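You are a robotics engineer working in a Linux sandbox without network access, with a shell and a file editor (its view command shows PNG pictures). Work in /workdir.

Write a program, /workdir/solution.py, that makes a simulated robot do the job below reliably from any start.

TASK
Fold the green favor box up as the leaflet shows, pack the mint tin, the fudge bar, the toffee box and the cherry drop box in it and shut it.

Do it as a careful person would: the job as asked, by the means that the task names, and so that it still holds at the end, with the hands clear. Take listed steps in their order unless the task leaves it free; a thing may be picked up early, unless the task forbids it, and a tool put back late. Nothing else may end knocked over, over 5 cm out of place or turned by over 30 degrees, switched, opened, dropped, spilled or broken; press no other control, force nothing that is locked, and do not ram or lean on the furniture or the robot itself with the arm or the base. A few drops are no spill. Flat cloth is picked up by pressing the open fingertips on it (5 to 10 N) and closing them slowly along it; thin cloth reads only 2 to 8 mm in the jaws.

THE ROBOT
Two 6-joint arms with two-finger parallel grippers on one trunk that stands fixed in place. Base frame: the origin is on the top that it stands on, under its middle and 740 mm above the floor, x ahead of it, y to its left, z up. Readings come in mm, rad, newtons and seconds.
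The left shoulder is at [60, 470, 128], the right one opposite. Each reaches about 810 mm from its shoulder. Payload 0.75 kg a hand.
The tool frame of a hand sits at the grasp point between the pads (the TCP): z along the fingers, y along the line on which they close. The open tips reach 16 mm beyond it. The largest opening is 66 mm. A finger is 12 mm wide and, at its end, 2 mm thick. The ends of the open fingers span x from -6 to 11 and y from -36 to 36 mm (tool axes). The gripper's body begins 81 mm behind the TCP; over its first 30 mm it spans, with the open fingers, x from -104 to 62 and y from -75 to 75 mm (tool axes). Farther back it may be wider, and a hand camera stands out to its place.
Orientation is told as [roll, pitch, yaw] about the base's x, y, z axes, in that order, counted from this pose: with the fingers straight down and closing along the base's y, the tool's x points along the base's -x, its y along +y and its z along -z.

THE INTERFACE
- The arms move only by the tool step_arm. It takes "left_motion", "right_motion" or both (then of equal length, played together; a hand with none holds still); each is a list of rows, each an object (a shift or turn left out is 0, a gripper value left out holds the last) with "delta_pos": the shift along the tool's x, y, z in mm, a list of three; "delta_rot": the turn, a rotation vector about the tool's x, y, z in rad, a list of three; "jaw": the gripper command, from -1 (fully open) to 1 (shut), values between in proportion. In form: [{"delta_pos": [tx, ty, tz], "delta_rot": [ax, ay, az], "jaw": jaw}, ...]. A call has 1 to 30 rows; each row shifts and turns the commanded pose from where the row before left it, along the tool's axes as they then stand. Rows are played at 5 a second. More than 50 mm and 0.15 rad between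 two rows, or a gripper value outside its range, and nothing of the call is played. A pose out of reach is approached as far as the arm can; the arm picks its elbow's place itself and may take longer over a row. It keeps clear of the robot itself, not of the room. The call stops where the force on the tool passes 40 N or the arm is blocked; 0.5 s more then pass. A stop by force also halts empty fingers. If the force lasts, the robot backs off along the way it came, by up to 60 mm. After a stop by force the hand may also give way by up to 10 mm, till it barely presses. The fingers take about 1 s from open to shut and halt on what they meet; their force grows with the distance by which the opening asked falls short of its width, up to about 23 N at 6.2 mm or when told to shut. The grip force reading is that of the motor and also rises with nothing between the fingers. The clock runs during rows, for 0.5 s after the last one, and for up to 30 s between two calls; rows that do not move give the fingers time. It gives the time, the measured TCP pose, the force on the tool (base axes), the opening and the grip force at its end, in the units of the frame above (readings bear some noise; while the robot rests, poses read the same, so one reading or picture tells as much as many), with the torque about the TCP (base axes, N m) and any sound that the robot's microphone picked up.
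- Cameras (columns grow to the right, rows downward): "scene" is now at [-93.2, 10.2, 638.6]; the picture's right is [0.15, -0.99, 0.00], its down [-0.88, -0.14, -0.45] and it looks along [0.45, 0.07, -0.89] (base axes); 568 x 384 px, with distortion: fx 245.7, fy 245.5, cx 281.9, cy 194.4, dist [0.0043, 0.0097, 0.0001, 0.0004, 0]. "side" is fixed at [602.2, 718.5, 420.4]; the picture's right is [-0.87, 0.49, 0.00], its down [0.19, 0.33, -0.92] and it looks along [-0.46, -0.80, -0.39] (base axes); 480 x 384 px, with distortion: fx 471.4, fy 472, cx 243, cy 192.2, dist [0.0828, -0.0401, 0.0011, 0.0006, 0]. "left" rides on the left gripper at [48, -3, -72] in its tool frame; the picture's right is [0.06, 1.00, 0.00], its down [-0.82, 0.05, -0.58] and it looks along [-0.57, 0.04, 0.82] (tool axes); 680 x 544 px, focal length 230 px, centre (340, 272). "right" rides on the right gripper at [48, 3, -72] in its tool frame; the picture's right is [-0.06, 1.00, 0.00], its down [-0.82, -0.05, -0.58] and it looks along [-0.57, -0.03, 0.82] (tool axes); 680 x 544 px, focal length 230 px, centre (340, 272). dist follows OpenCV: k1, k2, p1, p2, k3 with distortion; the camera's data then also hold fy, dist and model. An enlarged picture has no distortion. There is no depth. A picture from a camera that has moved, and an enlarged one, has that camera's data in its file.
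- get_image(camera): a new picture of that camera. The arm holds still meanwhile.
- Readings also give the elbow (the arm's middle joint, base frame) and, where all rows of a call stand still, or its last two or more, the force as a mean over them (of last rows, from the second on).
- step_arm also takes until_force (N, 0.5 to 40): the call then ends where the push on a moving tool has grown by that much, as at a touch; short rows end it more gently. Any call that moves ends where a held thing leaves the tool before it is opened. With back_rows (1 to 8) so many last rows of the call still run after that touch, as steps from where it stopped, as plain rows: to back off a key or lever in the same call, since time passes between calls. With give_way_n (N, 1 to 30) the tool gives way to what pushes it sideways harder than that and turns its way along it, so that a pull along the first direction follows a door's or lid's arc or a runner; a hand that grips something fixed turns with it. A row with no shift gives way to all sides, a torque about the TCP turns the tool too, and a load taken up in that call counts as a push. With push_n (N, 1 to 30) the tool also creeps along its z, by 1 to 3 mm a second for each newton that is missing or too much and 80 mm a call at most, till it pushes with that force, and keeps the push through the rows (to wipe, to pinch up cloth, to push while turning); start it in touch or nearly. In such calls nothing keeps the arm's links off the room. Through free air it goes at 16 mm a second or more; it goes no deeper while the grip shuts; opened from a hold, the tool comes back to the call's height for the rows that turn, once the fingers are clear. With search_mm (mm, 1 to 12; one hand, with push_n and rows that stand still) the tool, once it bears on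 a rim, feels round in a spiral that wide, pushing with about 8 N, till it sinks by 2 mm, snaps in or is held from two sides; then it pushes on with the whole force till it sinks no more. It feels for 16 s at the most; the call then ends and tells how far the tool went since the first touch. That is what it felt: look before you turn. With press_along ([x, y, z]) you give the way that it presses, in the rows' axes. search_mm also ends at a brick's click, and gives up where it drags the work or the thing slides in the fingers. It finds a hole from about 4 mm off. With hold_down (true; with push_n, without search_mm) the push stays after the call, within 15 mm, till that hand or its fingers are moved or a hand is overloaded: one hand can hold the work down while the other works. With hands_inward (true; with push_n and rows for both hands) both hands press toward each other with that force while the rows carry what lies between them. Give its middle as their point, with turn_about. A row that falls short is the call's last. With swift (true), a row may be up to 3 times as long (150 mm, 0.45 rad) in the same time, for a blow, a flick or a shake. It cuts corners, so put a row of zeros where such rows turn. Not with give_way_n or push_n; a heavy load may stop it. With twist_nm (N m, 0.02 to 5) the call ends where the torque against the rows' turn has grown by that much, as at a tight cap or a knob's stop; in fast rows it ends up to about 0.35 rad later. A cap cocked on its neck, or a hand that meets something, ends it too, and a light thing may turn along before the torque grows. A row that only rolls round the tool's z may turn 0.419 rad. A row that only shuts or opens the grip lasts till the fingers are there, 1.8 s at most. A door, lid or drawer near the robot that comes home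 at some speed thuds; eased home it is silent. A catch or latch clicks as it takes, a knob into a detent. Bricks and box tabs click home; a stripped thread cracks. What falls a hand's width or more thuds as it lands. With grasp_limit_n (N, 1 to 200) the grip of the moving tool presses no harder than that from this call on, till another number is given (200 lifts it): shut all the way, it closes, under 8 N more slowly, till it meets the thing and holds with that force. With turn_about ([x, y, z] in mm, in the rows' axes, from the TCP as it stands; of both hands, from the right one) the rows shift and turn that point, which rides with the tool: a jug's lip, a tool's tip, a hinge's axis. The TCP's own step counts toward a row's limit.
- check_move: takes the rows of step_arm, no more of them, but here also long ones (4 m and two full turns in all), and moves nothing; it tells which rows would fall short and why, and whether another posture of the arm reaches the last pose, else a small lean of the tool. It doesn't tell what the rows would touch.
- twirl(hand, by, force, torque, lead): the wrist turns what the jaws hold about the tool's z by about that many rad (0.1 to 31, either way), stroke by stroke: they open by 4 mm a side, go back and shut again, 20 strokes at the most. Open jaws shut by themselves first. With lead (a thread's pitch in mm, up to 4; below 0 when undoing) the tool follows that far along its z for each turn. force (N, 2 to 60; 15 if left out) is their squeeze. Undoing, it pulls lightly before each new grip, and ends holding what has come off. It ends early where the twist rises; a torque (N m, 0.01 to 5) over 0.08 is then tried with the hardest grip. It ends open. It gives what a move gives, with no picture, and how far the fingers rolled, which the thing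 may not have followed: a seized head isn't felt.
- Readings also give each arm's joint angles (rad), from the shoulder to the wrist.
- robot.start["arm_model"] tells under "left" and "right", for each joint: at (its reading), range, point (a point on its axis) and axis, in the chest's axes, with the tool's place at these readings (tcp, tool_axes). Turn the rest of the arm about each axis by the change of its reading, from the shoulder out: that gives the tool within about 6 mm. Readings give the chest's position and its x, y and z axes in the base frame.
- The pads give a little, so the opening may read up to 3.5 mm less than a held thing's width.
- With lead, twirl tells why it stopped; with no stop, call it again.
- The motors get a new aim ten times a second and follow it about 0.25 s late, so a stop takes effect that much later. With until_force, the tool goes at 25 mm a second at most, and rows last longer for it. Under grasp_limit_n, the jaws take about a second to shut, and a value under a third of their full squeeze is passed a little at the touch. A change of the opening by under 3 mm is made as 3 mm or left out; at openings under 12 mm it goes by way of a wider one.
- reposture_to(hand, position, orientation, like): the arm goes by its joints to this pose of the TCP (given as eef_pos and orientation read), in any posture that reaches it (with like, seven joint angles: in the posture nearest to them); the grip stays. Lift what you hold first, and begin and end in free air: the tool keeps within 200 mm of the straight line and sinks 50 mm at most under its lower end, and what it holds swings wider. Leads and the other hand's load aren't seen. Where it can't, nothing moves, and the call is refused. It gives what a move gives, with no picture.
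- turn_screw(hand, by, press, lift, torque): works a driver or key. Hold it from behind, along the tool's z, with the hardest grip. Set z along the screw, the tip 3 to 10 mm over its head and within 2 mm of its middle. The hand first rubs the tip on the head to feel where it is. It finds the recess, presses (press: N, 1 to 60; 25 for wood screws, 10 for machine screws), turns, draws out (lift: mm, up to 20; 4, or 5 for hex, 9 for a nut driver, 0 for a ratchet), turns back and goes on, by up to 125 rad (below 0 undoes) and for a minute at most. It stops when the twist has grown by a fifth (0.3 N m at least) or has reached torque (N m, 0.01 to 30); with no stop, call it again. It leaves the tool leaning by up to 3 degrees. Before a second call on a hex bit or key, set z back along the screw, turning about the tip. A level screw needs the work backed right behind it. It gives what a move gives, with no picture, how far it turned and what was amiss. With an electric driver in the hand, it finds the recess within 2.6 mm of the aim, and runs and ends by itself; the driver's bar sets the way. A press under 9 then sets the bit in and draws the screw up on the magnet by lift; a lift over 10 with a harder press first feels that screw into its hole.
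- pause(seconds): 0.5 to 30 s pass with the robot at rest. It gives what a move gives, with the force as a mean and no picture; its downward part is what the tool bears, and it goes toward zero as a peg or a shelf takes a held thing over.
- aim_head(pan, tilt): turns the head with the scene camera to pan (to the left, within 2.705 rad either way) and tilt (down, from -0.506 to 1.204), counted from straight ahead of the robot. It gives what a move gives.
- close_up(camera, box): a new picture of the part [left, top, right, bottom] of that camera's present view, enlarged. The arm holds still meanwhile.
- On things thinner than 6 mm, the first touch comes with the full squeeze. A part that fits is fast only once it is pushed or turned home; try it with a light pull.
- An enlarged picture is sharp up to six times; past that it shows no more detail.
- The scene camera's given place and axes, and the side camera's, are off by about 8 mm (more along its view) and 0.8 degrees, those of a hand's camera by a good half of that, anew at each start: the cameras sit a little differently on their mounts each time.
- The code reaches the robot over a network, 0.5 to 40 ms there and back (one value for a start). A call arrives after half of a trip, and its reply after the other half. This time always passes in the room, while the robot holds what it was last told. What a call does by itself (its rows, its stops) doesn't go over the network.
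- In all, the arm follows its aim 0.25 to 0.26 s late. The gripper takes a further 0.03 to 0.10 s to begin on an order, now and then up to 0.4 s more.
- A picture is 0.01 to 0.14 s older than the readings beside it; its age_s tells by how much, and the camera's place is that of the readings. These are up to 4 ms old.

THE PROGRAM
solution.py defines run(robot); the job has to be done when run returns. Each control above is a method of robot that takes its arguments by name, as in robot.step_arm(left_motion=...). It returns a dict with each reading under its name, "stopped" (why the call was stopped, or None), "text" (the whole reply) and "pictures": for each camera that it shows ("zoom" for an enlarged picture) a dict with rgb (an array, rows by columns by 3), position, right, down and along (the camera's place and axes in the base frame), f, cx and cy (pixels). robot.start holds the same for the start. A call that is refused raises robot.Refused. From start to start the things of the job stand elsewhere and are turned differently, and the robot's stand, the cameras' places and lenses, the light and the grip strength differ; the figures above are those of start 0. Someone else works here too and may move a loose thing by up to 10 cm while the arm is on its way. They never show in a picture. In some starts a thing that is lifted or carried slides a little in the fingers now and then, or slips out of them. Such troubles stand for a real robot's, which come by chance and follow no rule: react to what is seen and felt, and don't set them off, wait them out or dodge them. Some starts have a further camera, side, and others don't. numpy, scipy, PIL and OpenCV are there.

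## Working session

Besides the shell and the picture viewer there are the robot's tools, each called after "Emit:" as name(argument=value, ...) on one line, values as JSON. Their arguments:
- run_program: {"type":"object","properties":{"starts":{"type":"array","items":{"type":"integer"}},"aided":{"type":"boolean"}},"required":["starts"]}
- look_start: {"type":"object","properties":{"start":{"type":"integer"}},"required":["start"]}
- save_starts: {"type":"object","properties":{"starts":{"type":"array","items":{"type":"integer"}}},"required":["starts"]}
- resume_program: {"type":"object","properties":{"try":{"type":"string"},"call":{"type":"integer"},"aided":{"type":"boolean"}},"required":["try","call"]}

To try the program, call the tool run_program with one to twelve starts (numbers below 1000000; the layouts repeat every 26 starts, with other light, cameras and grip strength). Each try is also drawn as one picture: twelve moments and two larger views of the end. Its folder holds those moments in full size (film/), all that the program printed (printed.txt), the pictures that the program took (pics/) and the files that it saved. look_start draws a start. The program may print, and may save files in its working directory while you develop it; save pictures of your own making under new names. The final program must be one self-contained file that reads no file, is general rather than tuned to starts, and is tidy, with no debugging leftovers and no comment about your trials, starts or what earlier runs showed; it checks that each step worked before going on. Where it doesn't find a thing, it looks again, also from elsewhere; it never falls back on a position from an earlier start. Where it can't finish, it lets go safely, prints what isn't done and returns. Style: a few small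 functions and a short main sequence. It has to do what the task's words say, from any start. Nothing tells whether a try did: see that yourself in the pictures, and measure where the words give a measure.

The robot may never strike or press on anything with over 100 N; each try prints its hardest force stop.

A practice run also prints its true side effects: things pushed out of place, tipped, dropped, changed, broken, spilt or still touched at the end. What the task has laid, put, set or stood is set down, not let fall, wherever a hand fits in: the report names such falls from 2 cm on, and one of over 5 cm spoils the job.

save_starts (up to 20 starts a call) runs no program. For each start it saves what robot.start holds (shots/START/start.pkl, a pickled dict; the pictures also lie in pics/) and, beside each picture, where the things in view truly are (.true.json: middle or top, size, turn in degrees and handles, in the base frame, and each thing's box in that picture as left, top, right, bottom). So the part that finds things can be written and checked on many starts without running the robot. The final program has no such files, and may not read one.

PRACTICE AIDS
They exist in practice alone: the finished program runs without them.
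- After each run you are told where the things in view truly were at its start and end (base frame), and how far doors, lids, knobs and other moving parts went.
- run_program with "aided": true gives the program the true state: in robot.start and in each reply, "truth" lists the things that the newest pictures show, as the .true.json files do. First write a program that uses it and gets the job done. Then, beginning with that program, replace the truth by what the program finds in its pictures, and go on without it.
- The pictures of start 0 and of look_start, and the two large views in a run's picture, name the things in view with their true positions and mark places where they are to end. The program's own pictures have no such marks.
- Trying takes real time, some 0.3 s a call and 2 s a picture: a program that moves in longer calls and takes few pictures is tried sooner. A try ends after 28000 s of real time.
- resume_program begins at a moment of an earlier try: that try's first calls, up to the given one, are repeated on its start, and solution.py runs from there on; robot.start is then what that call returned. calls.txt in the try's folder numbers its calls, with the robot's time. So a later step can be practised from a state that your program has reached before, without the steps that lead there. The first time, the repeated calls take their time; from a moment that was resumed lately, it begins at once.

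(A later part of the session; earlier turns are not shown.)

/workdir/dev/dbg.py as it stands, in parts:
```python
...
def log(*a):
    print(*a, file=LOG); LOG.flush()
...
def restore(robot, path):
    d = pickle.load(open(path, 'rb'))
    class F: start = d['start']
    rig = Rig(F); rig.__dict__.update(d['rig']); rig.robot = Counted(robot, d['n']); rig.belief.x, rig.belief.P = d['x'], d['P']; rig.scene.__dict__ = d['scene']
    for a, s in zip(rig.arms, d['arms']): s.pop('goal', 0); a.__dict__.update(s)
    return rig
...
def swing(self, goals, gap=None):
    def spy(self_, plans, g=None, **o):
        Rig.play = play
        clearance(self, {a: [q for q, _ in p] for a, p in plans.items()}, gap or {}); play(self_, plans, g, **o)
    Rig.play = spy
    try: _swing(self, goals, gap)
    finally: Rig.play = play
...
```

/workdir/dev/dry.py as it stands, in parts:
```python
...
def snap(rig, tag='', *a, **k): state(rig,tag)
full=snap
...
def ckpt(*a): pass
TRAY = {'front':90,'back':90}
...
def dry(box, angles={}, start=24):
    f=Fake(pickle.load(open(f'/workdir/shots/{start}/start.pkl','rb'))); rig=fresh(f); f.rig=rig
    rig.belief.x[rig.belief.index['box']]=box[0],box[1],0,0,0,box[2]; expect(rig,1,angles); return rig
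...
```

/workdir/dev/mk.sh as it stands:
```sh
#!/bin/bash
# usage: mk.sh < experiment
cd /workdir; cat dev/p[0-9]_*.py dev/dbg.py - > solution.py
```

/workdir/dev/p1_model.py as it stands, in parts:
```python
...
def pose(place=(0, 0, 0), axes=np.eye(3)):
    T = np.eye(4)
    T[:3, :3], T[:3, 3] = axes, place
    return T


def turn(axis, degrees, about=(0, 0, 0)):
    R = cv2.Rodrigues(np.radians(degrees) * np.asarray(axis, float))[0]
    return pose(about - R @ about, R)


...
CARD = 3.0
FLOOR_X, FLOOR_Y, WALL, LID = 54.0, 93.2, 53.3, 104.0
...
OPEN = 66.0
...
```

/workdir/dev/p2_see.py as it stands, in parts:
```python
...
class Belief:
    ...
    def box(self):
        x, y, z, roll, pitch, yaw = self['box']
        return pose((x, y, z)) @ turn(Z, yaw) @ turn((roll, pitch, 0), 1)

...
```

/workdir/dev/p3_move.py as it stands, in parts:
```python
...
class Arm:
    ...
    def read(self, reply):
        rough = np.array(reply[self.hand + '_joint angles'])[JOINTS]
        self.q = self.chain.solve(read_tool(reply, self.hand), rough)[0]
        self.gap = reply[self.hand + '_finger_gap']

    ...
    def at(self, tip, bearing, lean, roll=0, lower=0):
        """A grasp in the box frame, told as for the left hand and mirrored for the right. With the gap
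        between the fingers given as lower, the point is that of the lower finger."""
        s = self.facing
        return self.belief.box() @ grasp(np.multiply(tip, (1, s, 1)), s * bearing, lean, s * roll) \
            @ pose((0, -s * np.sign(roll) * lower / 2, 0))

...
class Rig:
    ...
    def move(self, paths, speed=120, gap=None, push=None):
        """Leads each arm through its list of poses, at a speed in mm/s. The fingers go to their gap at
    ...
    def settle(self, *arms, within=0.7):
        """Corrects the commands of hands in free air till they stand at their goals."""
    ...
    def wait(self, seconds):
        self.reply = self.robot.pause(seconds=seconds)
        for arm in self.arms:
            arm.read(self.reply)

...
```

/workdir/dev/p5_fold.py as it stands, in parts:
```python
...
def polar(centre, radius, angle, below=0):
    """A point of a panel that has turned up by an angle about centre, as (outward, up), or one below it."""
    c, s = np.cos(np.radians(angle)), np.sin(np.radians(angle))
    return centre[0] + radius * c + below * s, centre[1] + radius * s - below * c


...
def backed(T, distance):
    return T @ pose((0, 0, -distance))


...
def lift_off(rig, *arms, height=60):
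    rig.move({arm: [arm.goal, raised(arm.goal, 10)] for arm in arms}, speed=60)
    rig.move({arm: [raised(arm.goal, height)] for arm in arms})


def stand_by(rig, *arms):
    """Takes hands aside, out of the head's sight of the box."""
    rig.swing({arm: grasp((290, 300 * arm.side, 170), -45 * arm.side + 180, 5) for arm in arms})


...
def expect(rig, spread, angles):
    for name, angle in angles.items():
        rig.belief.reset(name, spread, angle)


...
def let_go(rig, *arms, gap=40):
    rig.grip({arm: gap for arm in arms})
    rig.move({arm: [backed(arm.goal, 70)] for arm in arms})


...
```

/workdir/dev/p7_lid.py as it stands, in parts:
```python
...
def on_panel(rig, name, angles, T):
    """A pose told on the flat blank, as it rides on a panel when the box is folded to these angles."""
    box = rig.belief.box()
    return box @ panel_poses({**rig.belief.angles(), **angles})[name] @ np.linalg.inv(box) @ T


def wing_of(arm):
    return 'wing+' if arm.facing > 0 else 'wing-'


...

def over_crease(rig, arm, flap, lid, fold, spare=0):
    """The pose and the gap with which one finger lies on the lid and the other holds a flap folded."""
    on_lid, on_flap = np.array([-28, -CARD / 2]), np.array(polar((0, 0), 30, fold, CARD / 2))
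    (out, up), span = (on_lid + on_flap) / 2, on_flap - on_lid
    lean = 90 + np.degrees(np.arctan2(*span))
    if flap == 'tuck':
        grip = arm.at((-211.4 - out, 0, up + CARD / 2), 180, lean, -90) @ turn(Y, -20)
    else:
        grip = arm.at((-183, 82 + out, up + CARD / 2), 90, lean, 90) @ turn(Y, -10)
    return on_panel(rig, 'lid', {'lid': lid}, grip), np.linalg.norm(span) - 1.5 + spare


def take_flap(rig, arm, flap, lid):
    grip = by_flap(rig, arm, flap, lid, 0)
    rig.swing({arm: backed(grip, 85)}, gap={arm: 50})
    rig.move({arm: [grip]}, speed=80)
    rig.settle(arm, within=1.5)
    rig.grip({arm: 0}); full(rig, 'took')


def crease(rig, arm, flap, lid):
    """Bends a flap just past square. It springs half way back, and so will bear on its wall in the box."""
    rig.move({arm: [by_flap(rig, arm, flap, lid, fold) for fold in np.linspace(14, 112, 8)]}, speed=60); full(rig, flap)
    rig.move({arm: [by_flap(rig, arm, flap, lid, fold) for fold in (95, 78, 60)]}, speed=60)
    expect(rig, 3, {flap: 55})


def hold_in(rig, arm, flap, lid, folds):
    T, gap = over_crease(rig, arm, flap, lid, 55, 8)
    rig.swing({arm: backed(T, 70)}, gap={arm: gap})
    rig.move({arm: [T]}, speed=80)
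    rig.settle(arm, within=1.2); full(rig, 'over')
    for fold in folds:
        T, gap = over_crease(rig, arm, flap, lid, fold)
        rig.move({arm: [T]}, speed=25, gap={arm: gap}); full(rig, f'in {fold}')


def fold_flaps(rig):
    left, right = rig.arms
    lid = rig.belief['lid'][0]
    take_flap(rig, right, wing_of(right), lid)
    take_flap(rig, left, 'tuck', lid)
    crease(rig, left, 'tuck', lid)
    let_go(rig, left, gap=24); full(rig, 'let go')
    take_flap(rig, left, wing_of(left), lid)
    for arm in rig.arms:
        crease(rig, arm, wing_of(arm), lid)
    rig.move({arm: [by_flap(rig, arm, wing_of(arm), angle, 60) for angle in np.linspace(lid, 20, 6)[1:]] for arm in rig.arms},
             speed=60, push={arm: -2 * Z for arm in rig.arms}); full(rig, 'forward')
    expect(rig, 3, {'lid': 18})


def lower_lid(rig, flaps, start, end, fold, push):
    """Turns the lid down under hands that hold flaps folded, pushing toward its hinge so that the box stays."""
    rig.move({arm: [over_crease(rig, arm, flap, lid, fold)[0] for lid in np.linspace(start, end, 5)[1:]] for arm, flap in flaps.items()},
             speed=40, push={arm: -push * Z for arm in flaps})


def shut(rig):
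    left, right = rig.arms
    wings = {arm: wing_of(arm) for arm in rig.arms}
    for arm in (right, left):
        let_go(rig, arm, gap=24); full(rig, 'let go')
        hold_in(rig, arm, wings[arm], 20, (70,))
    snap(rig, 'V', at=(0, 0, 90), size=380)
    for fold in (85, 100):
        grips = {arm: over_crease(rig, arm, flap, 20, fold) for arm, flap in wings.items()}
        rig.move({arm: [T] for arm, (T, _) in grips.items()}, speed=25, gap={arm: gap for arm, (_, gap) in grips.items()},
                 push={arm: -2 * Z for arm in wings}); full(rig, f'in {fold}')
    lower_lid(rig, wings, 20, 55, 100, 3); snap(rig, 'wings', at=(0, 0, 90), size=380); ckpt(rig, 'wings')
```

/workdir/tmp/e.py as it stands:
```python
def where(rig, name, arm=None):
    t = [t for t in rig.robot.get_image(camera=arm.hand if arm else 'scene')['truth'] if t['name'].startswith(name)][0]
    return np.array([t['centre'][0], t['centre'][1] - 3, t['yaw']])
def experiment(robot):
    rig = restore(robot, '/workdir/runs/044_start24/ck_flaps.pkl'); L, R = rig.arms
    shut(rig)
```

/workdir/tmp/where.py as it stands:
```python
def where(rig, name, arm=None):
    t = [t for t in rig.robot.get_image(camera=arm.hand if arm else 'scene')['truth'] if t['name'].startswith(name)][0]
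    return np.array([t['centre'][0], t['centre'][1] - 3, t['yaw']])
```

```bash
cd /workdir; python3 - <<'E'
s=open('/workdir/dev/p7_lid.py').read()
s=s.replace("""; full(rig, 'let go')
        hold_in""","""; full(rig, 'let go')
        stand_by(rig, arm)
        hold_in""")
s+='''

def shut2(rig):
    left, right = rig.arms
    expect(rig, 3, {'lid': 55, 'wing+': 90, 'wing-': 90})
    let_go(rig, left, gap=60); full(rig, 'let go')
    hold_in(rig, left, 'tuck', 55, (75, 95, 112)); snap(rig, 'tuck', at=(0, 0, 60), size=330)
    let_go(rig, right, gap=60); full(rig, 'let go')
    lower_lid(rig, {left: 'tuck'}, 55, 71, 112, 2); snap(rig, 'in', at=(0, 0, 60), size=330); ckpt(rig, 'in')
    def thumb(lid, lean):
        x, z = polar((-FLOOR_X, WALL + CARD / 2), 78, 90 - lid, -CARD / 2)
        return left.at((x, 0, z), 0, lean, -90) @ turn(Y, -20) @ pose((0, -OPEN / 2, 0))
    log('from', (left.goal @ pose((0, 17, 0)))[:3], thumb(71, 35)[:3])
'''
open('/workdir/dev/p7_lid.py','w').write(s)
E
python3 dev/dry.py <<'E'
VERBOSE=False
rig=dry((230,0,-180),{**TRAY,'lid':-38}); stand_by(rig,*rig.arms); print('--'); fold_flaps(rig); VERBOSE=True; shut(rig); shut2(rig)
E
```

```text
--
let go     t56 l q[ 89   8 131 -94  57 124] r q[101   0 134 -83  65 119]
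over       t66 l q[ 89   8 131 -94  57 124] r q[40 28 91 57 91 45]
in 70      t68 l q[ 89   8 131 -94  57 124] r q[39 25 98 63 85 43]
let go     t70 l q[101   0 134 -83  65 119] r q[39 25 98 63 85 43]
over       t80 l q[40 28 91 57 91 45] r q[39 25 98 63 85 43]
in 70      t81 l q[39 25 98 63 85 43] r q[39 25 98 63 85 43]
V          t81 l q[39 25 98 63 85 43] r q[39 25 98 63 85 43]
in 85      t82 l q[ 38  21 106  69  78  39] r q[ 38  21 106  69  78  39]
in 100     t84 l q[ 38  18 112  76  72  35] r q[ 38  18 112  76  72  35]
wings      t87 l q[ 49   6 127  80  42   9] r q[ 49   6 127  80  42   9]
let go     t88 l q[ 40  -4 130  69  51  16] r q[ 49   6 127  80  42   9]
over       t95 l q[ 68  17  91  16  57 -28] r q[ 49   6 127  80  42   9]
in 75      t96 l q[ 73  15  94   3  50 -20] r q[ 49   6 127  80  42   9]
in 95      t98 l q[ 77  14  98 -12  46  -9] r q[ 49   6 127  80  42   9]
in 112     t100 l q[ 81  14 100 -27  44   3] r q[ 49   6 127  80  42   9]
tuck       t100 l q[ 81  14 100 -27  44   3] r q[ 49   6 127  80  42   9]
let go     t102 l q[ 81  14 100 -27  44   3] r q[ 40  -4 130  69  51  16]
in         t104 l q[ 89  18 106 -56  46  28] r q[ 40  -4 130  69  51  16]
from [[  0.2   0.8   0.6 212.3]
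 [  0.9   0.   -0.3   0. ]
 [ -0.3   0.6  -0.7  80.8]] [[  0.2  -0.8   0.5 237.8]
 [ -0.9  -0.    0.3  -0. ]
 [ -0.3  -0.6  -0.8 100.5]]
```

```bash
cd /workdir; python3 - <<'E'
s=open('/workdir/dev/p7_lid.py').read()
a=s.index('def over_crease'); b=s.index('def take_flap')
s=s[:a]+'''def over_crease(rig, arm, flap, lid, slant, gap):
    """The pose with one fingertip on the lid and the other beyond a flap's crease."""
    if flap == 'tuck':
        grip = arm.at((-183.4, 0, 0), 180, 90 + slant, -90, gap) @ turn(Y, -20)
    else:
        grip = arm.at((-183, 54, 0), 90, 90 + slant, 90, gap) @ turn(Y, -10)
    return on_panel(rig, 'lid', {'lid': lid}, grip)


def span(fold):
    """The slant and the gap with which fingers over a crease hold its flap at an angle."""
    chord = polar((28, CARD / 2), 30, fold, CARD / 2)
    return np.degrees(np.arctan2(*chord)), np.hypot(*chord)


'''+s[b:]
a=s.index('def hold_in'); b=s.index('def fold_flaps')
s=s[:a]+'''def reach_over(rig, arm, flap, lid):
    slant, gap = span(55)
    T = over_crease(rig, arm, flap, lid - 3, slant, gap + 8)
    rig.swing({arm: backed(T, 70)}, gap={arm: gap + 8})
    rig.move({arm: [T]}, speed=80)
    rig.settle(arm, within=1.2); full(rig, 'over')


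def hold_in(rig, flaps, lid, *folds):
    for slant, gap in map(span, folds):
        rig.move({arm: [over_crease(rig, arm, flap, lid, slant, gap)] for arm, flap in flaps.items()},
                 speed=25, gap={arm: gap - 1.5 for arm in flaps}, push={arm: -Z for arm in flaps}); full(rig, f'in {gap:.0f}')


'''+s[b:]
s=s[:s.index('def lower_lid')]+'''def shut(rig):
    left, right = rig.arms
    wings = {arm: wing_of(arm) for arm in rig.arms}
    for arm in (right, left):
        let_go(rig, arm, gap=24); full(rig, 'let go')
        stand_by(rig, arm)
        reach_over(rig, arm, wings[arm], 18)
        hold_in(rig, {arm: wings[arm]}, 18, 68)
    snap(rig, 'V', at=(0, 0, 90), size=380)
    hold_in(rig, wings, 18, 85, 100)
    rig.move({arm: [over_crease(rig, arm, flap, lid, *span(100)) for lid in (27, 36, 45, 55)] for arm, flap in wings.items()},
             speed=40, push={arm: -3 * Z for arm in wings}); snap(rig, 'wings', at=(0, 0, 90), size=380); ckpt(rig, 'wings')


def shut2(rig):
    left, right = rig.arms
    expect(rig, 3, {'lid': 55, 'wing+': 90, 'wing-': 90})
    hold_in(rig, {left: wing_of(left)}, 53, 80)
    rig.move({left: [backed(left.goal, 70)]}); full(rig, 'let go')
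    reach_over(rig, left, 'tuck', 55)
    hold_in(rig, {left: 'tuck'}, 55, 75, 95, 112); snap(rig, 'tuck', at=(0, 0, 60), size=330)
    hold_in(rig, {right: wing_of(right)}, 53, 80)
    rig.move({right: [backed(right.goal, 70)]}); full(rig, 'let go')
    slant, gap = span(112)
    rig.move({left: [over_crease(rig, left, 'tuck', lid, slant, gap) for lid in (63, 71)]}, speed=40, push={left: -3 * Z})
    snap(rig, 'in', at=(0, 0, 60), size=330); ckpt(rig, 'in')
    rig.move({left: [over_crease(rig, left, 'tuck', *step, gap) for step in ((72, 55), (74, 78), (82, 98), (91, 102))]},
             speed=40, push={left: -4 * Z}); full(rig, 'shut')
    rig.wait(10); full(rig, 'waited')
    lift_off(rig, left); snap(rig, 'off', at=(0, 0, 60), size=330)
    rig.wait(30); full(rig, '30'); rig.wait(30); full(rig, '60')
'''
open('/workdir/dev/p7_lid.py','w').write(s)
E
python3 dev/dry.py <<'E'
VERBOSE=False
rig=dry((230,0,-180),{**TRAY,'lid':-38}); stand_by(rig,*rig.arms); print('--'); fold_flaps(rig);  shut(rig); VERBOSE=True; shut2(rig)
E
cat tmp/where.py - > tmp/e.py <<'E'
def experiment(robot):
    rig = restore(robot, '/workdir/runs/044_start24/ck_flaps.pkl'); L, R = rig.arms
    expect(rig, 3, {'lid': 18, 'wing+': 55, 'wing-': 55, 'tuck': 55})
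    shut(rig); shut2(rig)
E
dev/mk.sh < tmp/e.py
cat > dev/last.sh <<'E'
#!/bin/bash
cd /workdir; d=$(ls -d runs/* | tail -1); echo $d; rm -f tmp/v.png; cp $d/snaps.png tmp/v.png 2>/dev/null
if [ "$1" = s ]; then cat $d/log.txt; else grep -v '^check' $d/log.txt | sed -E 's/ (mint |fudge|toffe|cherr|leafl)=[-0-9,]+//g'; fi
E
```

```text
--
in 46      t89 l q[ 49   8 119  60  50  27] r q[ 49   6 127  80  42   9]
let go     t90 l q[ 41   0 118  53  60  31] r q[ 49   6 127  80  42   9]
over       t96 l q[ 67  17  89  19  59 -29] r q[ 49   6 127  80  42   9]
in 48      t98 l q[ 73  15  94   3  50 -20] r q[ 49   6 127  80  42   9]
in 41      t100 l q[ 77  14  98 -12  46  -9] r q[ 49   6 127  80  42   9]
in 35      t101 l q[ 81  14 100 -27  44   3] r q[ 49   6 127  80  42   9]
tuck       t101 l q[ 81  14 100 -27  44   3] r q[ 49   6 127  80  42   9]
in 46      t103 l q[ 81  14 100 -27  44   3] r q[ 49   8 119  60  50  27]
let go     t104 l q[ 81  14 100 -27  44   3] r q[ 41   0 118  53  60  31]
in         t106 l q[ 89  18 106 -56  46  28] r q[ 41   0 118  53  60  31]
shut       t110 l q[ 67  21  94  22  52 -33] r q[ 41   0 118  53  60  31]
waited     t120 l q[ 67  21  94  22  52 -33] r q[ 41   0 118  53  60  31]
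off        t122 l q[ 67  17  87  20  63 -28] r q[ 41   0 118  53  60  31]
30         t152 l q[ 67  17  87  20  63 -28] r q[ 41   0 118  53  60  31]
60         t182 l q[ 67  17  87  20  63 -28] r q[ 41   0 118  53  60  31]
```

Emit:
resume_program(try="044_start24", call=480, aided=true)

```text
start 24: the program ran to its end; ended at 715 s after 92 calls; force stops 0; side effects: none; picture: runs/046_start24/film.png
truly, at the start (base frame, mm): green favor box middle [223.0, -11.0, 2.0], turned 93.0 degrees; mint tin middle [26.0, -306.0, 9.0], turned 116.0 degrees; green favor box inside top [219.0, -11.0, 3.0], turned 93.0 degrees; fudge bar middle [167.0, -274.0, 9.0], turned -66.0 degrees; toffee box middle [62.0, 231.0, 9.0], turned -8.0 degrees; cherry drop box middle [72.0, 339.0, 9.0], turned 111.0 degrees; green favor box left front ear middle [308.0, -120.0, 2.0], turned to -0.0 degrees (shut 90.0, open 0.0); green favor box right front ear middle [296.0, 107.0, 2.0], turned to -0.0 degrees (shut 90.0, open 0.0); green favor box left outer wall middle [230.0, -131.0, 2.0], turned to -0.0 degrees (shut 90.0, open 0.0); green favor box left wall top middle [231.0, -161.0, 2.0], turned to 0.0 degrees (shut 90.0, open 0.0); green favor box left inner wall middle [233.0, -190.0, 2.0], turned to 0.0 degrees (shut 90.0, open 0.0); green favor box right outer wall middle [216.0, 109.0, 2.0], turned to -0.0 degrees (shut 90.0, open 0.0); green favor box right wall top middle [215.0, 139.0, 2.0], turned to 0.0 degrees (shut 90.0, open 0.0); green favor box front wall middle [303.0, -7.0, 2.0], turned to 0.0 degrees (shut 90.0, open 0.0); green favor box right inner wall middle [213.0, 168.0, 2.0], turned to 0.0 degrees (shut 90.0, open 0.0); green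 favor box left back ear middle [150.0, -129.0, 2.0], turned to 0.0 degrees (shut 90.0, open 0.0)
truly, at the end (base frame, mm): green favor box middle [250.0, 5.0, 2.0], turned -92.0 degrees; mint tin middle [239.0, -25.0, 12.0], turned 90.0 degrees; green favor box inside top [254.0, 5.0, 3.0], turned -92.0 degrees; fudge bar middle [281.0, -33.0, 12.0], turned -91.0 degrees; toffee box middle [237.0, 48.0, 12.0], turned 88.0 degrees; cherry drop box middle [283.0, 44.0, 12.0], turned 88.0 degrees; green favor box tuck flap middle [186.0, 7.0, 92.0], turned to 42.6 degrees (shut 90.0, open 0.0); green favor box lid middle [255.0, 5.0, 77.0], turned to 63.6 degrees (shut 90.0, open 0.0); green favor box right lid wing middle [243.0, -78.0, 60.0], turned to 88.0 degrees (shut 90.0, open 0.0); green favor box right wall top middle [247.0, -85.0, 55.0], turned to 80.6 degrees (shut 90.0, open 0.0); green favor box front wall middle [196.0, 7.0, 28.0], turned to 90.6 degrees (shut 90.0, open 0.0); green favor box right outer wall middle [247.0, -88.0, 28.0], turned to 89.5 degrees (shut 90.0, open 0.0); green favor box right inner wall middle [247.0, -81.0, 30.0], turned to 98.5 degrees (shut 90.0, open 0.0); green favor box left lid wing middle [249.0, 88.0, 60.0], turned to 88.0 degrees (shut 90.0, open 0.0); green favor box right back ear middle [277.0, -86.0, 26.0], turned to 89.5 degrees (shut 90.0, open 0.0); green favor box right front ear middle [217.0, -84.0, 26.0], turned to 89.5 degrees (shut 90.0, open 0.0)
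truly, parts that move: green favor box left front ear turns from 90 (shut) to 0 (open) degrees: -0 at the start, -0 to 89.5 on the way, 89.5 at the end; green favor box right front ear turns from 90 (shut) to 0 (open) degrees: -0 at the start, -0 to 89.5 on the way, 89.5 at the end; green favor box left outer wall turns from 90 (shut) to 0 (open) degrees: -0 at the start, -0 to 89.5 on the way, 89.5 at the end; green favor box left wall top turns from 90 (shut) to 0 (open) degrees: 0 at the start, 0 to 82.5 on the way, 82.5 at the end; green favor box left inner wall turns from 90 (shut) to 0 (open) degrees: 0 at the start, 0 to 96.7 on the way, 96.6 at the end; green favor box right outer wall turns from 90 (shut) to 0 (open) degrees: -0 at the start, -0 to 89.5 on the way, 89.5 at the end; green favor box right wall top turns from 90 (shut) to 0 (open) degrees: 0 at the start, 0 to 80.6 on the way, 80.6 at the end; green favor box front wall turns from 90 (shut) to 0 (open) degrees: 0 at the start, 0 to 90.6 on the way, 90.6 at the end
```

```bash
cd /workdir; dev/last.sh
```

```text
runs/046_start24
let go   L -22,-91,109 e2,0,1 F-1,2,10 g2 R 31,117,135 e-2,-1,-2 F-1,6,-3 g24 | box=230,3,2,-180,0 wing-=60 top-=82 wing+=55 inner-=97 outer-=90 back ear-=90 lid=17 top+=80 tuck flap=54 outer+=90
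over     L -22,-91,109 e2,0,1 F0,4,10 g2 R -29,80,126 e-1,0,0 F-1,0,3 g61 | back ear+=90
in 50    L -21,-91,109 e3,0,1 F0,3,8 g2 R -24,75,121 e1,1,-3 F8,5,-2 g48 | wing+=66
let go   L 36,-119,132 e2,-1,-6 F-1,-6,-3 g24 R -23,75,121 e1,1,-3 F7,5,-3 g48 | wing-=56 inner+=99
over     L -28,-80,126 e0,0,0 F-1,0,-4 g61 R -22,75,123 e2,1,-1 F3,2,-2 g48 |
in 50    L -25,-76,119 e-1,-2,-5 F7,-5,-3 g48 R -22,75,123 e3,0,-1 F3,2,-2 g48 | wing-=67
V        L -25,-76,119 e-1,-2,-5 F7,-5,-3 g48 R -22,75,123 e3,0,-1 F3,2,-2 g48 |
in 45    L -23,-71,118 e0,-1,-6 F6,-2,-3 g43 R -23,71,119 e0,1,-5 F7,4,-2 g43 | wing-=84 wing+=82
in 40    L -23,-68,119 e0,-2,-5 F6,-2,-3 g37 R -22,67,120 e1,0,-4 F7,4,-2 g38 | box=227,3,2,-181,0 wing-=101 wing+=100 lid=15
wings    L 12,-68,85 e1,-2,-6 F5,-2,0 g37 R 12,69,84 e1,3,-6 F6,4,-1 g38 | box=225,3,2,-180,0 wing+=93
CKPT wings call 521 t 612.1
in 46    L 11,-73,89 e1,-1,-4 F-5,5,0 g45 R 12,69,86 e0,3,-5 F6,4,0 g38 | wing-=88
let go   L -13,-118,139 e0,-1,-1 F0,-1,-4 g45 R 12,69,86 e1,3,-5 F6,2,0 g38 | lid=50 back=92
over     L 31,-1,111 e2,-1,-2 F5,-8,0 g61 R 13,69,86 e1,3,-4 F3,1,0 g38 | front=90
in 48    L 32,-1,102 e6,-1,-1 F2,-8,4 g46 R 14,69,86 e2,3,-4 F2,1,-2 g38 | box=226,5,2,-181,0 wing+=88 tuck flap=77 lid=54
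in 41    L 28,-1,97 e6,-1,-1 F0,-7,3 g41 R 14,69,86 e2,3,-4 F3,1,-2 g38 | box=236,5,2,-182,0 tuck flap=78 lid=58
in 35    L 23,-1,95 e5,-1,-1 F0,-8,2 g33 R 14,69,86 e2,3,-4 F2,2,-1 g38 | box=247,5,2,-182,0 tuck flap=77 lid=60
tuck     L 23,-1,95 e5,-1,-1 F0,-8,2 g33 R 14,69,86 e2,3,-4 F2,2,-1 g38 | front ear+=90
in 46    L 24,-1,95 e5,-1,-1 F0,-8,1 g33 R 9,71,92 e-1,0,-1 F-6,-4,0 g45 |
let go   L 24,-1,95 e5,-1,-1 F0,-7,0 g33 R -13,117,140 e0,0,0 F-1,1,-4 g45 | front ear-=90
in       L 30,-2,69 e3,-2,-5 F0,-2,4 g33 R -14,118,141 e0,1,1 F0,-1,-4 g45 | tuck flap=74 lid=75
CKPT in call 556 t 635.9
shut     L 34,-3,66 e-2,-3,3 F5,-2,7 g33 R -15,118,143 e-1,0,3 F0,2,-3 g45 | tuck flap=42 lid=86
waited   L 34,-2,66 e-2,-2,2 F4,-3,3 g34 R -15,117,145 e-2,0,5 F2,2,-2 g45 |
off      L 38,-1,130 e2,-1,-3 F0,0,-4 g33 R -15,117,146 e-2,0,6 F2,1,-1 g45 | box=250,5,2,-182,0 lid=64
30       L 38,0,139 e2,0,6 F2,-3,-1 g33 R -16,118,149 e-2,0,9 F1,1,-1 g45 |
60       L 38,0,144 e2,0,10 F0,-2,-1 g33 R -16,118,150 e-2,0,10 F1,0,0 g45 |
```

View /workdir/tmp/v.png

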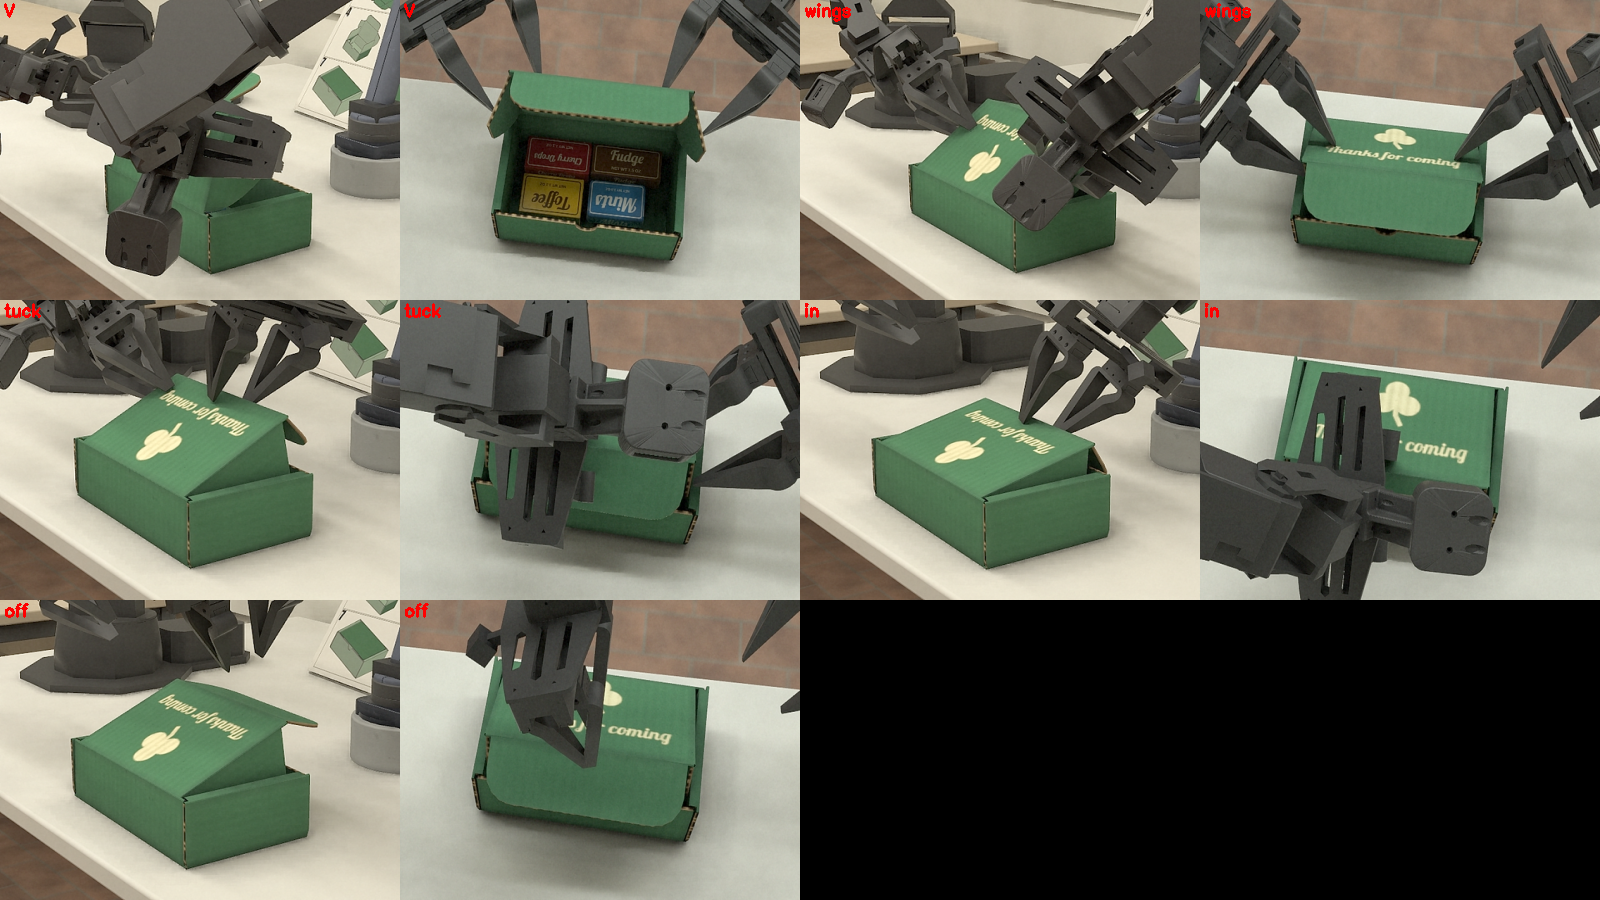

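```bash
cd /workdir; python3 - <<'E'
s=open('/workdir/dev/p7_lid.py').read()
s=s[:s.index('def shut2')]+'''def shut2(rig):
    left, right = rig.arms
    forward = rig.belief.box()[:3, 0]
    expect(rig, 3, {'lid': 52, 'wing+': 90, 'wing-': 90})
    hold_in(rig, {left: wing_of(left)}, 53, 80)
    rig.move({left: [backed(left.goal, 70)]}); full(rig, 'let go')
    reach_over(rig, left, 'tuck', 52)
    hold_in(rig, {left: 'tuck'}, 52, 55)
    hold_in(rig, {right: wing_of(right)}, 53, 80)
    rig.move({right: [backed(right.goal, 70)]}); full(rig, 'let go')
    stop = right.at((-62, 5, 42), 155, 24, 25)
    behind = pose(-12 * forward) @ stop
    rig.swing({right: backed(behind, 60)}, gap={right: 50})
    rig.move({right: [behind]}, speed=80)
    rig.move({right: [stop]}, speed=25); snap(rig, 'stop', at=(0, 0, 60), size=330); ckpt(rig, 'stop')
    for fold, force in ((75, 2), (95, 4), (115, 5)):
        slant, gap = span(fold)
        rig.move({left: [over_crease(rig, left, 'tuck', 52, slant, gap)], right: [stop]}, speed=25, gap={left: gap - 2},
                 push={left: -force * forward - 2 * Z, right: force * forward}); full(rig, f'in {fold}')
    snap(rig, 'tuck', at=(0, 0, 60), size=330)
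    rig.move({left: [over_crease(rig, left, 'tuck', lid, slant, gap) for lid in (63, 71)]}, speed=40, push={left: -4 * forward - 3 * Z})
    snap(rig, 'in', at=(0, 0, 60), size=330); ckpt(rig, 'in')
    rig.move({left: [over_crease(rig, left, 'tuck', *step, gap) for step in ((72, 55), (74, 78), (82, 98), (91, 102))],
              right: [stop, stop, behind, behind]}, speed=40, push={left: -4 * Z}); full(rig, 'shut')
    rig.wait(3); full(rig, 'waited')
    lift_off(rig, left, right); snap(rig, 'off', at=(0, 0, 60), size=330)
    rig.wait(30); full(rig, '30'); rig.wait(30); full(rig, '60')
'''
open('/workdir/dev/p7_lid.py','w').write(s)
E
python3 dev/dry.py <<'E'
VERBOSE=False
rig=dry((230,0,-180),{**TRAY,'lid':-38}); stand_by(rig,*rig.arms); print('--'); fold_flaps(rig);  shut(rig); VERBOSE=True; shut2(rig)
E
cat tmp/where.py - > tmp/e.py <<'E'
def experiment(robot):
    rig = restore(robot, '/workdir/runs/046_start24/ck_wings.pkl'); L, R = rig.arms
    shut2(rig)
E
dev/mk.sh < tmp/e.py
```

```text
--
in 46      t89 l q[ 49   8 119  60  50  27] r q[ 49   6 127  80  42   9]
let go     t90 l q[ 41   0 118  53  60  31] r q[ 49   6 127  80  42   9]
over       t96 l q[ 65  18  88  22  62 -31] r q[ 49   6 127  80  42   9]
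in 53      t97 l q[ 67  18  89  19  59 -29] r q[ 49   6 127  80  42   9]
in 46      t99 l q[ 67  18  89  19  59 -29] r q[ 49   8 119  60  50  27]
let go     t100 l q[ 67  18  89  19  59 -29] r q[ 41   0 118  53  60  31]
  CLOSE {('r', 'hand'): (1, 'd405', '30/36')}
stop       t110 l q[ 67  18  89  19  59 -29] r q[  54   40   66   24   80 -131]
in 75      t112 l q[ 71  16  93   7  53 -23] r q[  54   40   66   24   80 -131]
in 95      t114 l q[ 75  14  96  -7  47 -13] r q[  54   40   66   24   80 -131]
in 115     t115 l q[ 80  14  99 -25  45   0] r q[  54   40   66   24   80 -131]
tuck       t115 l q[ 80  14  99 -25  45   0] r q[  54   40   66   24   80 -131]
in         t117 l q[ 89  19 106 -58  47  30] r q[  54   40   66   24   80 -131]
shut       t122 l q[ 67  21  94  22  52 -33] r q[  53   41   63   24   82 -132]
waited     t125 l q[ 67  21  94  22  52 -33] r q[  53   41   63   24   82 -132]
off        t127 l q[ 67  17  87  20  63 -28] r q[  53   39   54   23   92 -127]
30         t157 l q[ 67  17  87  20  63 -28] r q[  53   39   54   23   92 -127]
60         t187 l q[ 67  17  87  20  63 -28] r q[  53   39   54   23   92 -127]
```

Emit:
resume_program(try="046_start24", call=521, aided=true)

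```text
start 24: the program ran to its end; ended at 722 s after 61 calls; force stops 0; side effects: favour box lid is still touched; favour box flap is still touched; picture: runs/047_start24/film.png
truly, at the start (base frame, mm): green favor box middle [223.0, -11.0, 2.0], turned 93.0 degrees; mint tin middle [26.0, -306.0, 9.0], turned 116.0 degrees; green favor box inside top [219.0, -11.0, 3.0], turned 93.0 degrees; fudge bar middle [167.0, -274.0, 9.0], turned -66.0 degrees; toffee box middle [62.0, 231.0, 9.0], turned -8.0 degrees; cherry drop box middle [72.0, 339.0, 9.0], turned 111.0 degrees; green favor box left front ear middle [308.0, -120.0, 2.0], turned to -0.0 degrees (shut 90.0, open 0.0); green favor box right front ear middle [296.0, 107.0, 2.0], turned to -0.0 degrees (shut 90.0, open 0.0); green favor box left outer wall middle [230.0, -131.0, 2.0], turned to -0.0 degrees (shut 90.0, open 0.0); green favor box left wall top middle [231.0, -161.0, 2.0], turned to 0.0 degrees (shut 90.0, open 0.0); green favor box left inner wall middle [233.0, -190.0, 2.0], turned to 0.0 degrees (shut 90.0, open 0.0); green favor box right outer wall middle [216.0, 109.0, 2.0], turned to -0.0 degrees (shut 90.0, open 0.0); green favor box right wall top middle [215.0, 139.0, 2.0], turned to 0.0 degrees (shut 90.0, open 0.0); green favor box front wall middle [303.0, -7.0, 2.0], turned to 0.0 degrees (shut 90.0, open 0.0); green favor box right inner wall middle [213.0, 168.0, 2.0], turned to 0.0 degrees (shut 90.0, open 0.0); green favor box left back ear middle [150.0, -129.0, 2.0], turned to 0.0 degrees (shut 90.0, open 0.0)
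truly, at the end (base frame, mm): green favor box middle [147.0, 0.0, 61.0], turned -92.0 degrees; mint tin middle [141.0, -30.0, 71.0], turned 90.0 degrees; green favor box inside top [151.0, 0.0, 63.0], turned -92.0 degrees; fudge bar middle [180.0, -38.0, 74.0], turned -92.0 degrees; toffee box middle [138.0, 43.0, 69.0], turned 87.0 degrees; cherry drop box middle [181.0, 40.0, 73.0], turned 88.0 degrees; green favor box lid middle [211.0, -1.0, 169.0], turned to -18.6 degrees (shut 90.0, open 0.0); green favor box tuck flap middle [203.0, 0.0, 208.0], turned to 132.7 degrees (shut 90.0, open 0.0); green favor box back wall middle [199.0, -1.0, 92.0], turned to 89.3 degrees (shut 90.0, open 0.0); green favor box left lid wing middle [199.0, 93.0, 172.0], turned to 52.9 degrees (shut 90.0, open 0.0); green favor box right lid wing middle [194.0, -94.0, 175.0], turned to 52.0 degrees (shut 90.0, open 0.0); green favor box left wall top middle [146.0, 91.0, 112.0], turned to 94.8 degrees (shut 90.0, open 0.0); green favor box right wall top middle [140.0, -90.0, 114.0], turned to 94.8 degrees (shut 90.0, open 0.0); green favor box right back ear middle [173.0, -91.0, 90.0], turned to 89.5 degrees (shut 90.0, open 0.0); green favor box left inner wall middle [148.0, 86.0, 86.0], turned to 84.4 degrees (shut 90.0, open 0.0); green favor box right inner wall middle [142.0, -86.0, 88.0], turned to 84.4 degrees (shut 90.0, open 0.0)
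truly, parts that move: green favor box left front ear turns from 90 (shut) to 0 (open) degrees: -0 at the start, -0 to -0 on the way, -0 at the end; green favor box right front ear turns from 90 (shut) to 0 (open) degrees: -0 at the start, -0 to -0 on the way, -0 at the end; green favor box left outer wall turns from 90 (shut) to 0 (open) degrees: -0 at the start, -0 to 89.5 on the way, 89.5 at the end; green favor box left wall top turns from 90 (shut) to 0 (open) degrees: 0 at the start, 0 to 95.3 on the way, 94.8 at the end; green favor box left inner wall turns from 90 (shut) to 0 (open) degrees: 0 at the start, 0 to 96.7 on the way, 84.4 at the end; green favor box right outer wall turns from 90 (shut) to 0 (open) degrees: -0 at the start, -0 to 89.5 on the way, 89.5 at the end; green favor box right wall top turns from 90 (shut) to 0 (open) degrees: 0 at the start, 0 to 95.1 on the way, 94.8 at the end; green favor box front wall turns from 90 (shut) to 0 (open) degrees: 0 at the start, 0 to 89.6 on the way, 89.6 at the end
```

```bash
cd /workdir; dev/last.sh
```

```text
runs/047_start24
in 46    L 12,-72,89 e2,-1,-4 F-5,4,0 g45 R 12,69,86 e0,2,-4 F6,4,0 g38 | box=224,4,2,-180,0 wing+=93 wing-=88 top+=80 top-=82 inner+=99 outer+=90 inner-=97 outer-=90 back ear+=90 back ear-=90
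let go   L -14,-118,138 e0,-1,-2 F-1,0,-5 g45 R 12,69,86 e0,3,-4 F5,3,1 g38 | lid=50 tuck flap=54 back=91
over     L 26,-2,115 e0,-2,-2 F-1,0,-3 g61 R 13,69,86 e1,3,-4 F4,3,0 g38 | wing+=92 front=90
in 53    L 27,-2,109 e1,-2,-3 F4,-6,3 g51 R 13,69,86 e2,3,-4 F2,1,-2 g38 | tuck flap=57 lid=52
in 46    L 27,-2,109 e2,-2,-3 F4,-7,2 g51 R 11,72,91 e0,1,-2 F-5,-5,0 g45 | wing+=88
let go   L 27,-2,109 e2,-2,-3 F4,-6,1 g51 R -12,117,137 e1,0,-3 F-1,0,-5 g45 |
  CLOSE {('r', 'hand'): (-6, 'd405', '31/36')}
stop     L 28,-2,110 e2,-2,-2 F2,-4,0 g51 R -60,5,39 e2,0,-3 F8,10,-1 g50 |
CKPT stop call 551 t 640.3
in 75    L 22,-2,105 e-1,-2,-1 F-1,-8,4 g47 R -58,5,40 e4,0,-2 F10,8,-2 g50 | box=226,4,2,-180,0 tuck flap=88
in 95    L 17,-2,106 e-4,-2,3 F-6,-6,6 g41 R -57,7,41 e5,2,-1 F8,-3,-3 g50 | tuck flap=125
in 115   L -3,-10,98 e-19,-10,-2 F1,-6,1 g32 R -36,0,44 e26,-5,2 F-1,-3,-3 g50 | box=204,8,2,-180,0 lid=13 tuck flap=134 wing-=56 wing+=55
tuck     L -3,-10,98 e-19,-10,-2 F1,-6,1 g32 R -36,0,44 e26,-5,2 F-1,-3,-3 g50 |
in       L -1,-10,81 e-27,-10,7 F6,2,14 g33 R -37,-1,45 e25,-6,3 F-2,-2,-2 g50 | box=202,8,2,-178,0 lid=29 tuck flap=126 wing-=54 top-=95 wing+=53 top+=95 inner-=84
CKPT in call 565 t 649.1
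STOP stopped in row 14 (left hand): the held thing left the tool; the commanded pose is now the measured one
shut     L 30,1,83 e-6,1,20 F7,-4,17 g31 R -75,6,45 e-1,1,3 F-7,-10,0 g50 | box=155,4,2,-182,0 lid=-15 tuck flap=136
waited   L 30,1,83 e-6,1,20 F7,-5,17 g31 R -75,6,45 e-1,1,3 F-6,-7,0 g50 |
off      L 38,2,136 e3,2,3 F1,0,-1 g32 R -77,7,104 e-3,2,-8 F-1,-1,-8 g50 | box=147,3,50,-181,3 lid=-18 tuck flap=133 back=90
30       L 38,3,146 e3,3,13 F1,-4,2 g32 R -77,5,116 e-3,0,4 F2,6,-5 g50 | box=148,0,58,-182,4
60       L 39,3,149 e4,3,16 F1,-4,2 g32 R -77,5,119 e-3,0,7 F1,6,-4 g50 | box=147,0,61,-182,5
```

View /workdir/tmp/v.png

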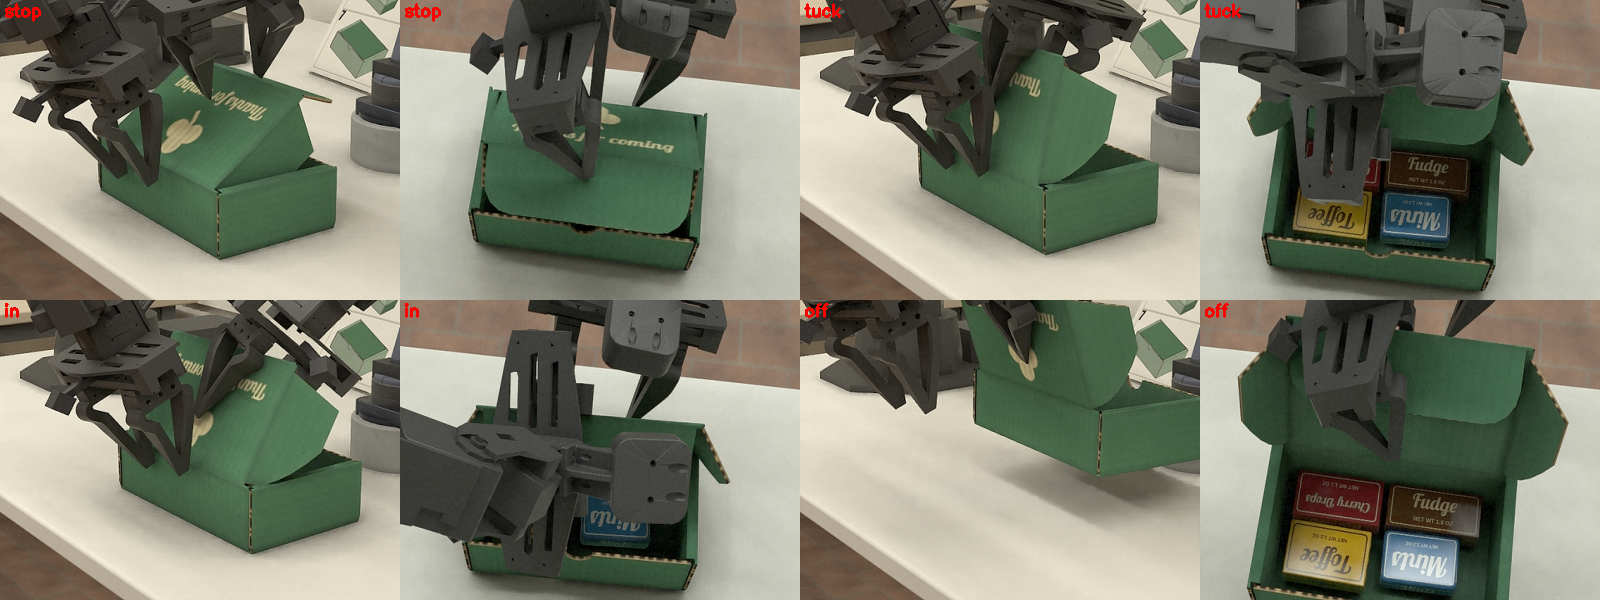

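```bash
cd /workdir; python3 - <<'E'
s=open('/workdir/dev/p7_lid.py').read()
s=s.replace("right.at((-62, 5, 42), 155, 24, 25)","right.at((-62, 5, 42), 155, 24, -155)")
a=s.index("    for fold, force in"); b=s.index("    snap(rig, 'tuck'")
s=s[:a]+'''    for fold in (72, 88, 100, 110):
        slant, gap = span(fold)
        rig.move({left: [over_crease(rig, left, 'tuck', 52, slant, gap)]}, speed=25, gap={left: gap - 1.5},
                 push={left: -0.7 * forward - 2 * Z}); full(rig, f'in {fold}')
'''+s[b:]
s=s.replace("push={left: -4 * forward - 3 * Z}","push={left: -0.7 * forward - 3 * Z}")
open('/workdir/dev/p7_lid.py','w').write(s)
E
python3 dev/dry.py <<'E'
VERBOSE=False
rig=dry((230,0,-180),{**TRAY,'lid':-38}); stand_by(rig,*rig.arms); print('--'); fold_flaps(rig);  shut(rig);  shut2(rig)
E
dev/mk.sh < tmp/e.py
```

```text
--
  CLOSE {('r', 'hand'): (6, 'cam', '3/9')}
```

Emit:
resume_program(try="046_start24", call=521, aided=true)

```text
start 24: the program ran to its end; ended at 716 s after 63 calls; force stops 0; side effects: none; picture: runs/048_start24/film.png
truly, at the start (base frame, mm): green favor box middle [223.0, -11.0, 2.0], turned 93.0 degrees; mint tin middle [26.0, -306.0, 9.0], turned 116.0 degrees; green favor box inside top [219.0, -11.0, 3.0], turned 93.0 degrees; fudge bar middle [167.0, -274.0, 9.0], turned -66.0 degrees; toffee box middle [62.0, 231.0, 9.0], turned -8.0 degrees; cherry drop box middle [72.0, 339.0, 9.0], turned 111.0 degrees; green favor box left front ear middle [308.0, -120.0, 2.0], turned to -0.0 degrees (shut 90.0, open 0.0); green favor box right front ear middle [296.0, 107.0, 2.0], turned to -0.0 degrees (shut 90.0, open 0.0); green favor box left outer wall middle [230.0, -131.0, 2.0], turned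 to -0.0 degrees (shut 90.0, open 0.0); green favor box left wall top middle [231.0, -161.0, 2.0], turned to 0.0 degrees (shut 90.0, open 0.0); green favor box left inner wall middle [233.0, -190.0, 2.0], turned to 0.0 degrees (shut 90.0, open 0.0); green favor box right outer wall middle [216.0, 109.0, 2.0], turned to -0.0 degrees (shut 90.0, open 0.0); green favor box right wall top middle [215.0, 139.0, 2.0], turned to 0.0 degrees (shut 90.0, open 0.0); green favor box front wall middle [303.0, -7.0, 2.0], turned to 0.0 degrees (shut 90.0, open 0.0); green favor box right inner wall middle [213.0, 168.0, 2.0], turned to 0.0 degrees (shut 90.0, open 0.0); green favor box left back ear middle [150.0, -129.0, 2.0], turned to 0.0 degrees (shut 90.0, open 0.0)
truly, at the end (base frame, mm): green favor box middle [232.0, 3.0, 2.0], turned -93.0 degrees; green favor box inside top [236.0, 3.0, 3.0], turned -93.0 degrees; toffee box middle [223.0, 44.0, 12.0], turned 87.0 degrees; cherry drop box middle [268.0, 40.0, 12.0], turned 87.0 degrees; green favor box lid middle [233.0, 3.0, 54.0], turned to 89.1 degrees (shut 90.0, open 0.0); green favor box back wall middle [285.0, 1.0, 28.0], turned to 91.2 degrees (shut 90.0, open 0.0); green favor box tuck flap middle [181.0, 5.0, 31.0], turned to 90.4 degrees (shut 90.0, open 0.0); green favor box front wall middle [178.0, 6.0, 28.0], turned to 89.3 degrees (shut 90.0, open 0.0); green favor box right wall top middle [228.0, -87.0, 55.0], turned to 80.6 degrees (shut 90.0, open 0.0); green favor box left wall top middle [236.0, 93.0, 55.0], turned to 82.5 degrees (shut 90.0, open 0.0); green favor box right lid wing middle [228.0, -79.0, 35.0], turned to 88.7 degrees (shut 90.0, open 0.0); green favor box left lid wing middle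 [235.0, 85.0, 35.0], turned to 88.7 degrees (shut 90.0, open 0.0); green favor box right inner wall middle [228.0, -83.0, 30.0], turned to 98.5 degrees (shut 90.0, open 0.0); green favor box right front ear middle [197.0, -86.0, 27.0], turned to 89.5 degrees (shut 90.0, open 0.0); green favor box left front ear middle [205.0, 94.0, 27.0], turned to 89.5 degrees (shut 90.0, open 0.0); green favor box left inner wall middle [236.0, 89.0, 29.0], turned to 96.6 degrees (shut 90.0, open 0.0)
truly, parts that move: green favor box left front ear turns from 90 (shut) to 0 (open) degrees: -0 at the start, -0 to 89.5 on the way, 89.5 at the end; green favor box right front ear turns from 90 (shut) to 0 (open) degrees: -0 at the start, -0 to 89.5 on the way, 89.5 at the end; green favor box left outer wall turns from 90 (shut) to 0 (open) degrees: -0 at the start, -0 to 89.5 on the way, 89.5 at the end; green favor box left wall top turns from 90 (shut) to 0 (open) degrees: 0 at the start, 0 to 82.5 on the way, 82.5 at the end; green favor box left inner wall turns from 90 (shut) to 0 (open) degrees: 0 at the start, 0 to 96.7 on the way, 96.6 at the end; green favor box right outer wall turns from 90 (shut) to 0 (open) degrees: -0 at the start, -0 to 89.5 on the way, 89.5 at the end; green favor box right wall top turns from 90 (shut) to 0 (open) degrees: 0 at the start, 0 to 80.6 on the way, 80.6 at the end; green favor box front wall turns from 90 (shut) to 0 (open) degrees: 0 at the start, 0 to 90.9 on the way, 89.3 at the end
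```

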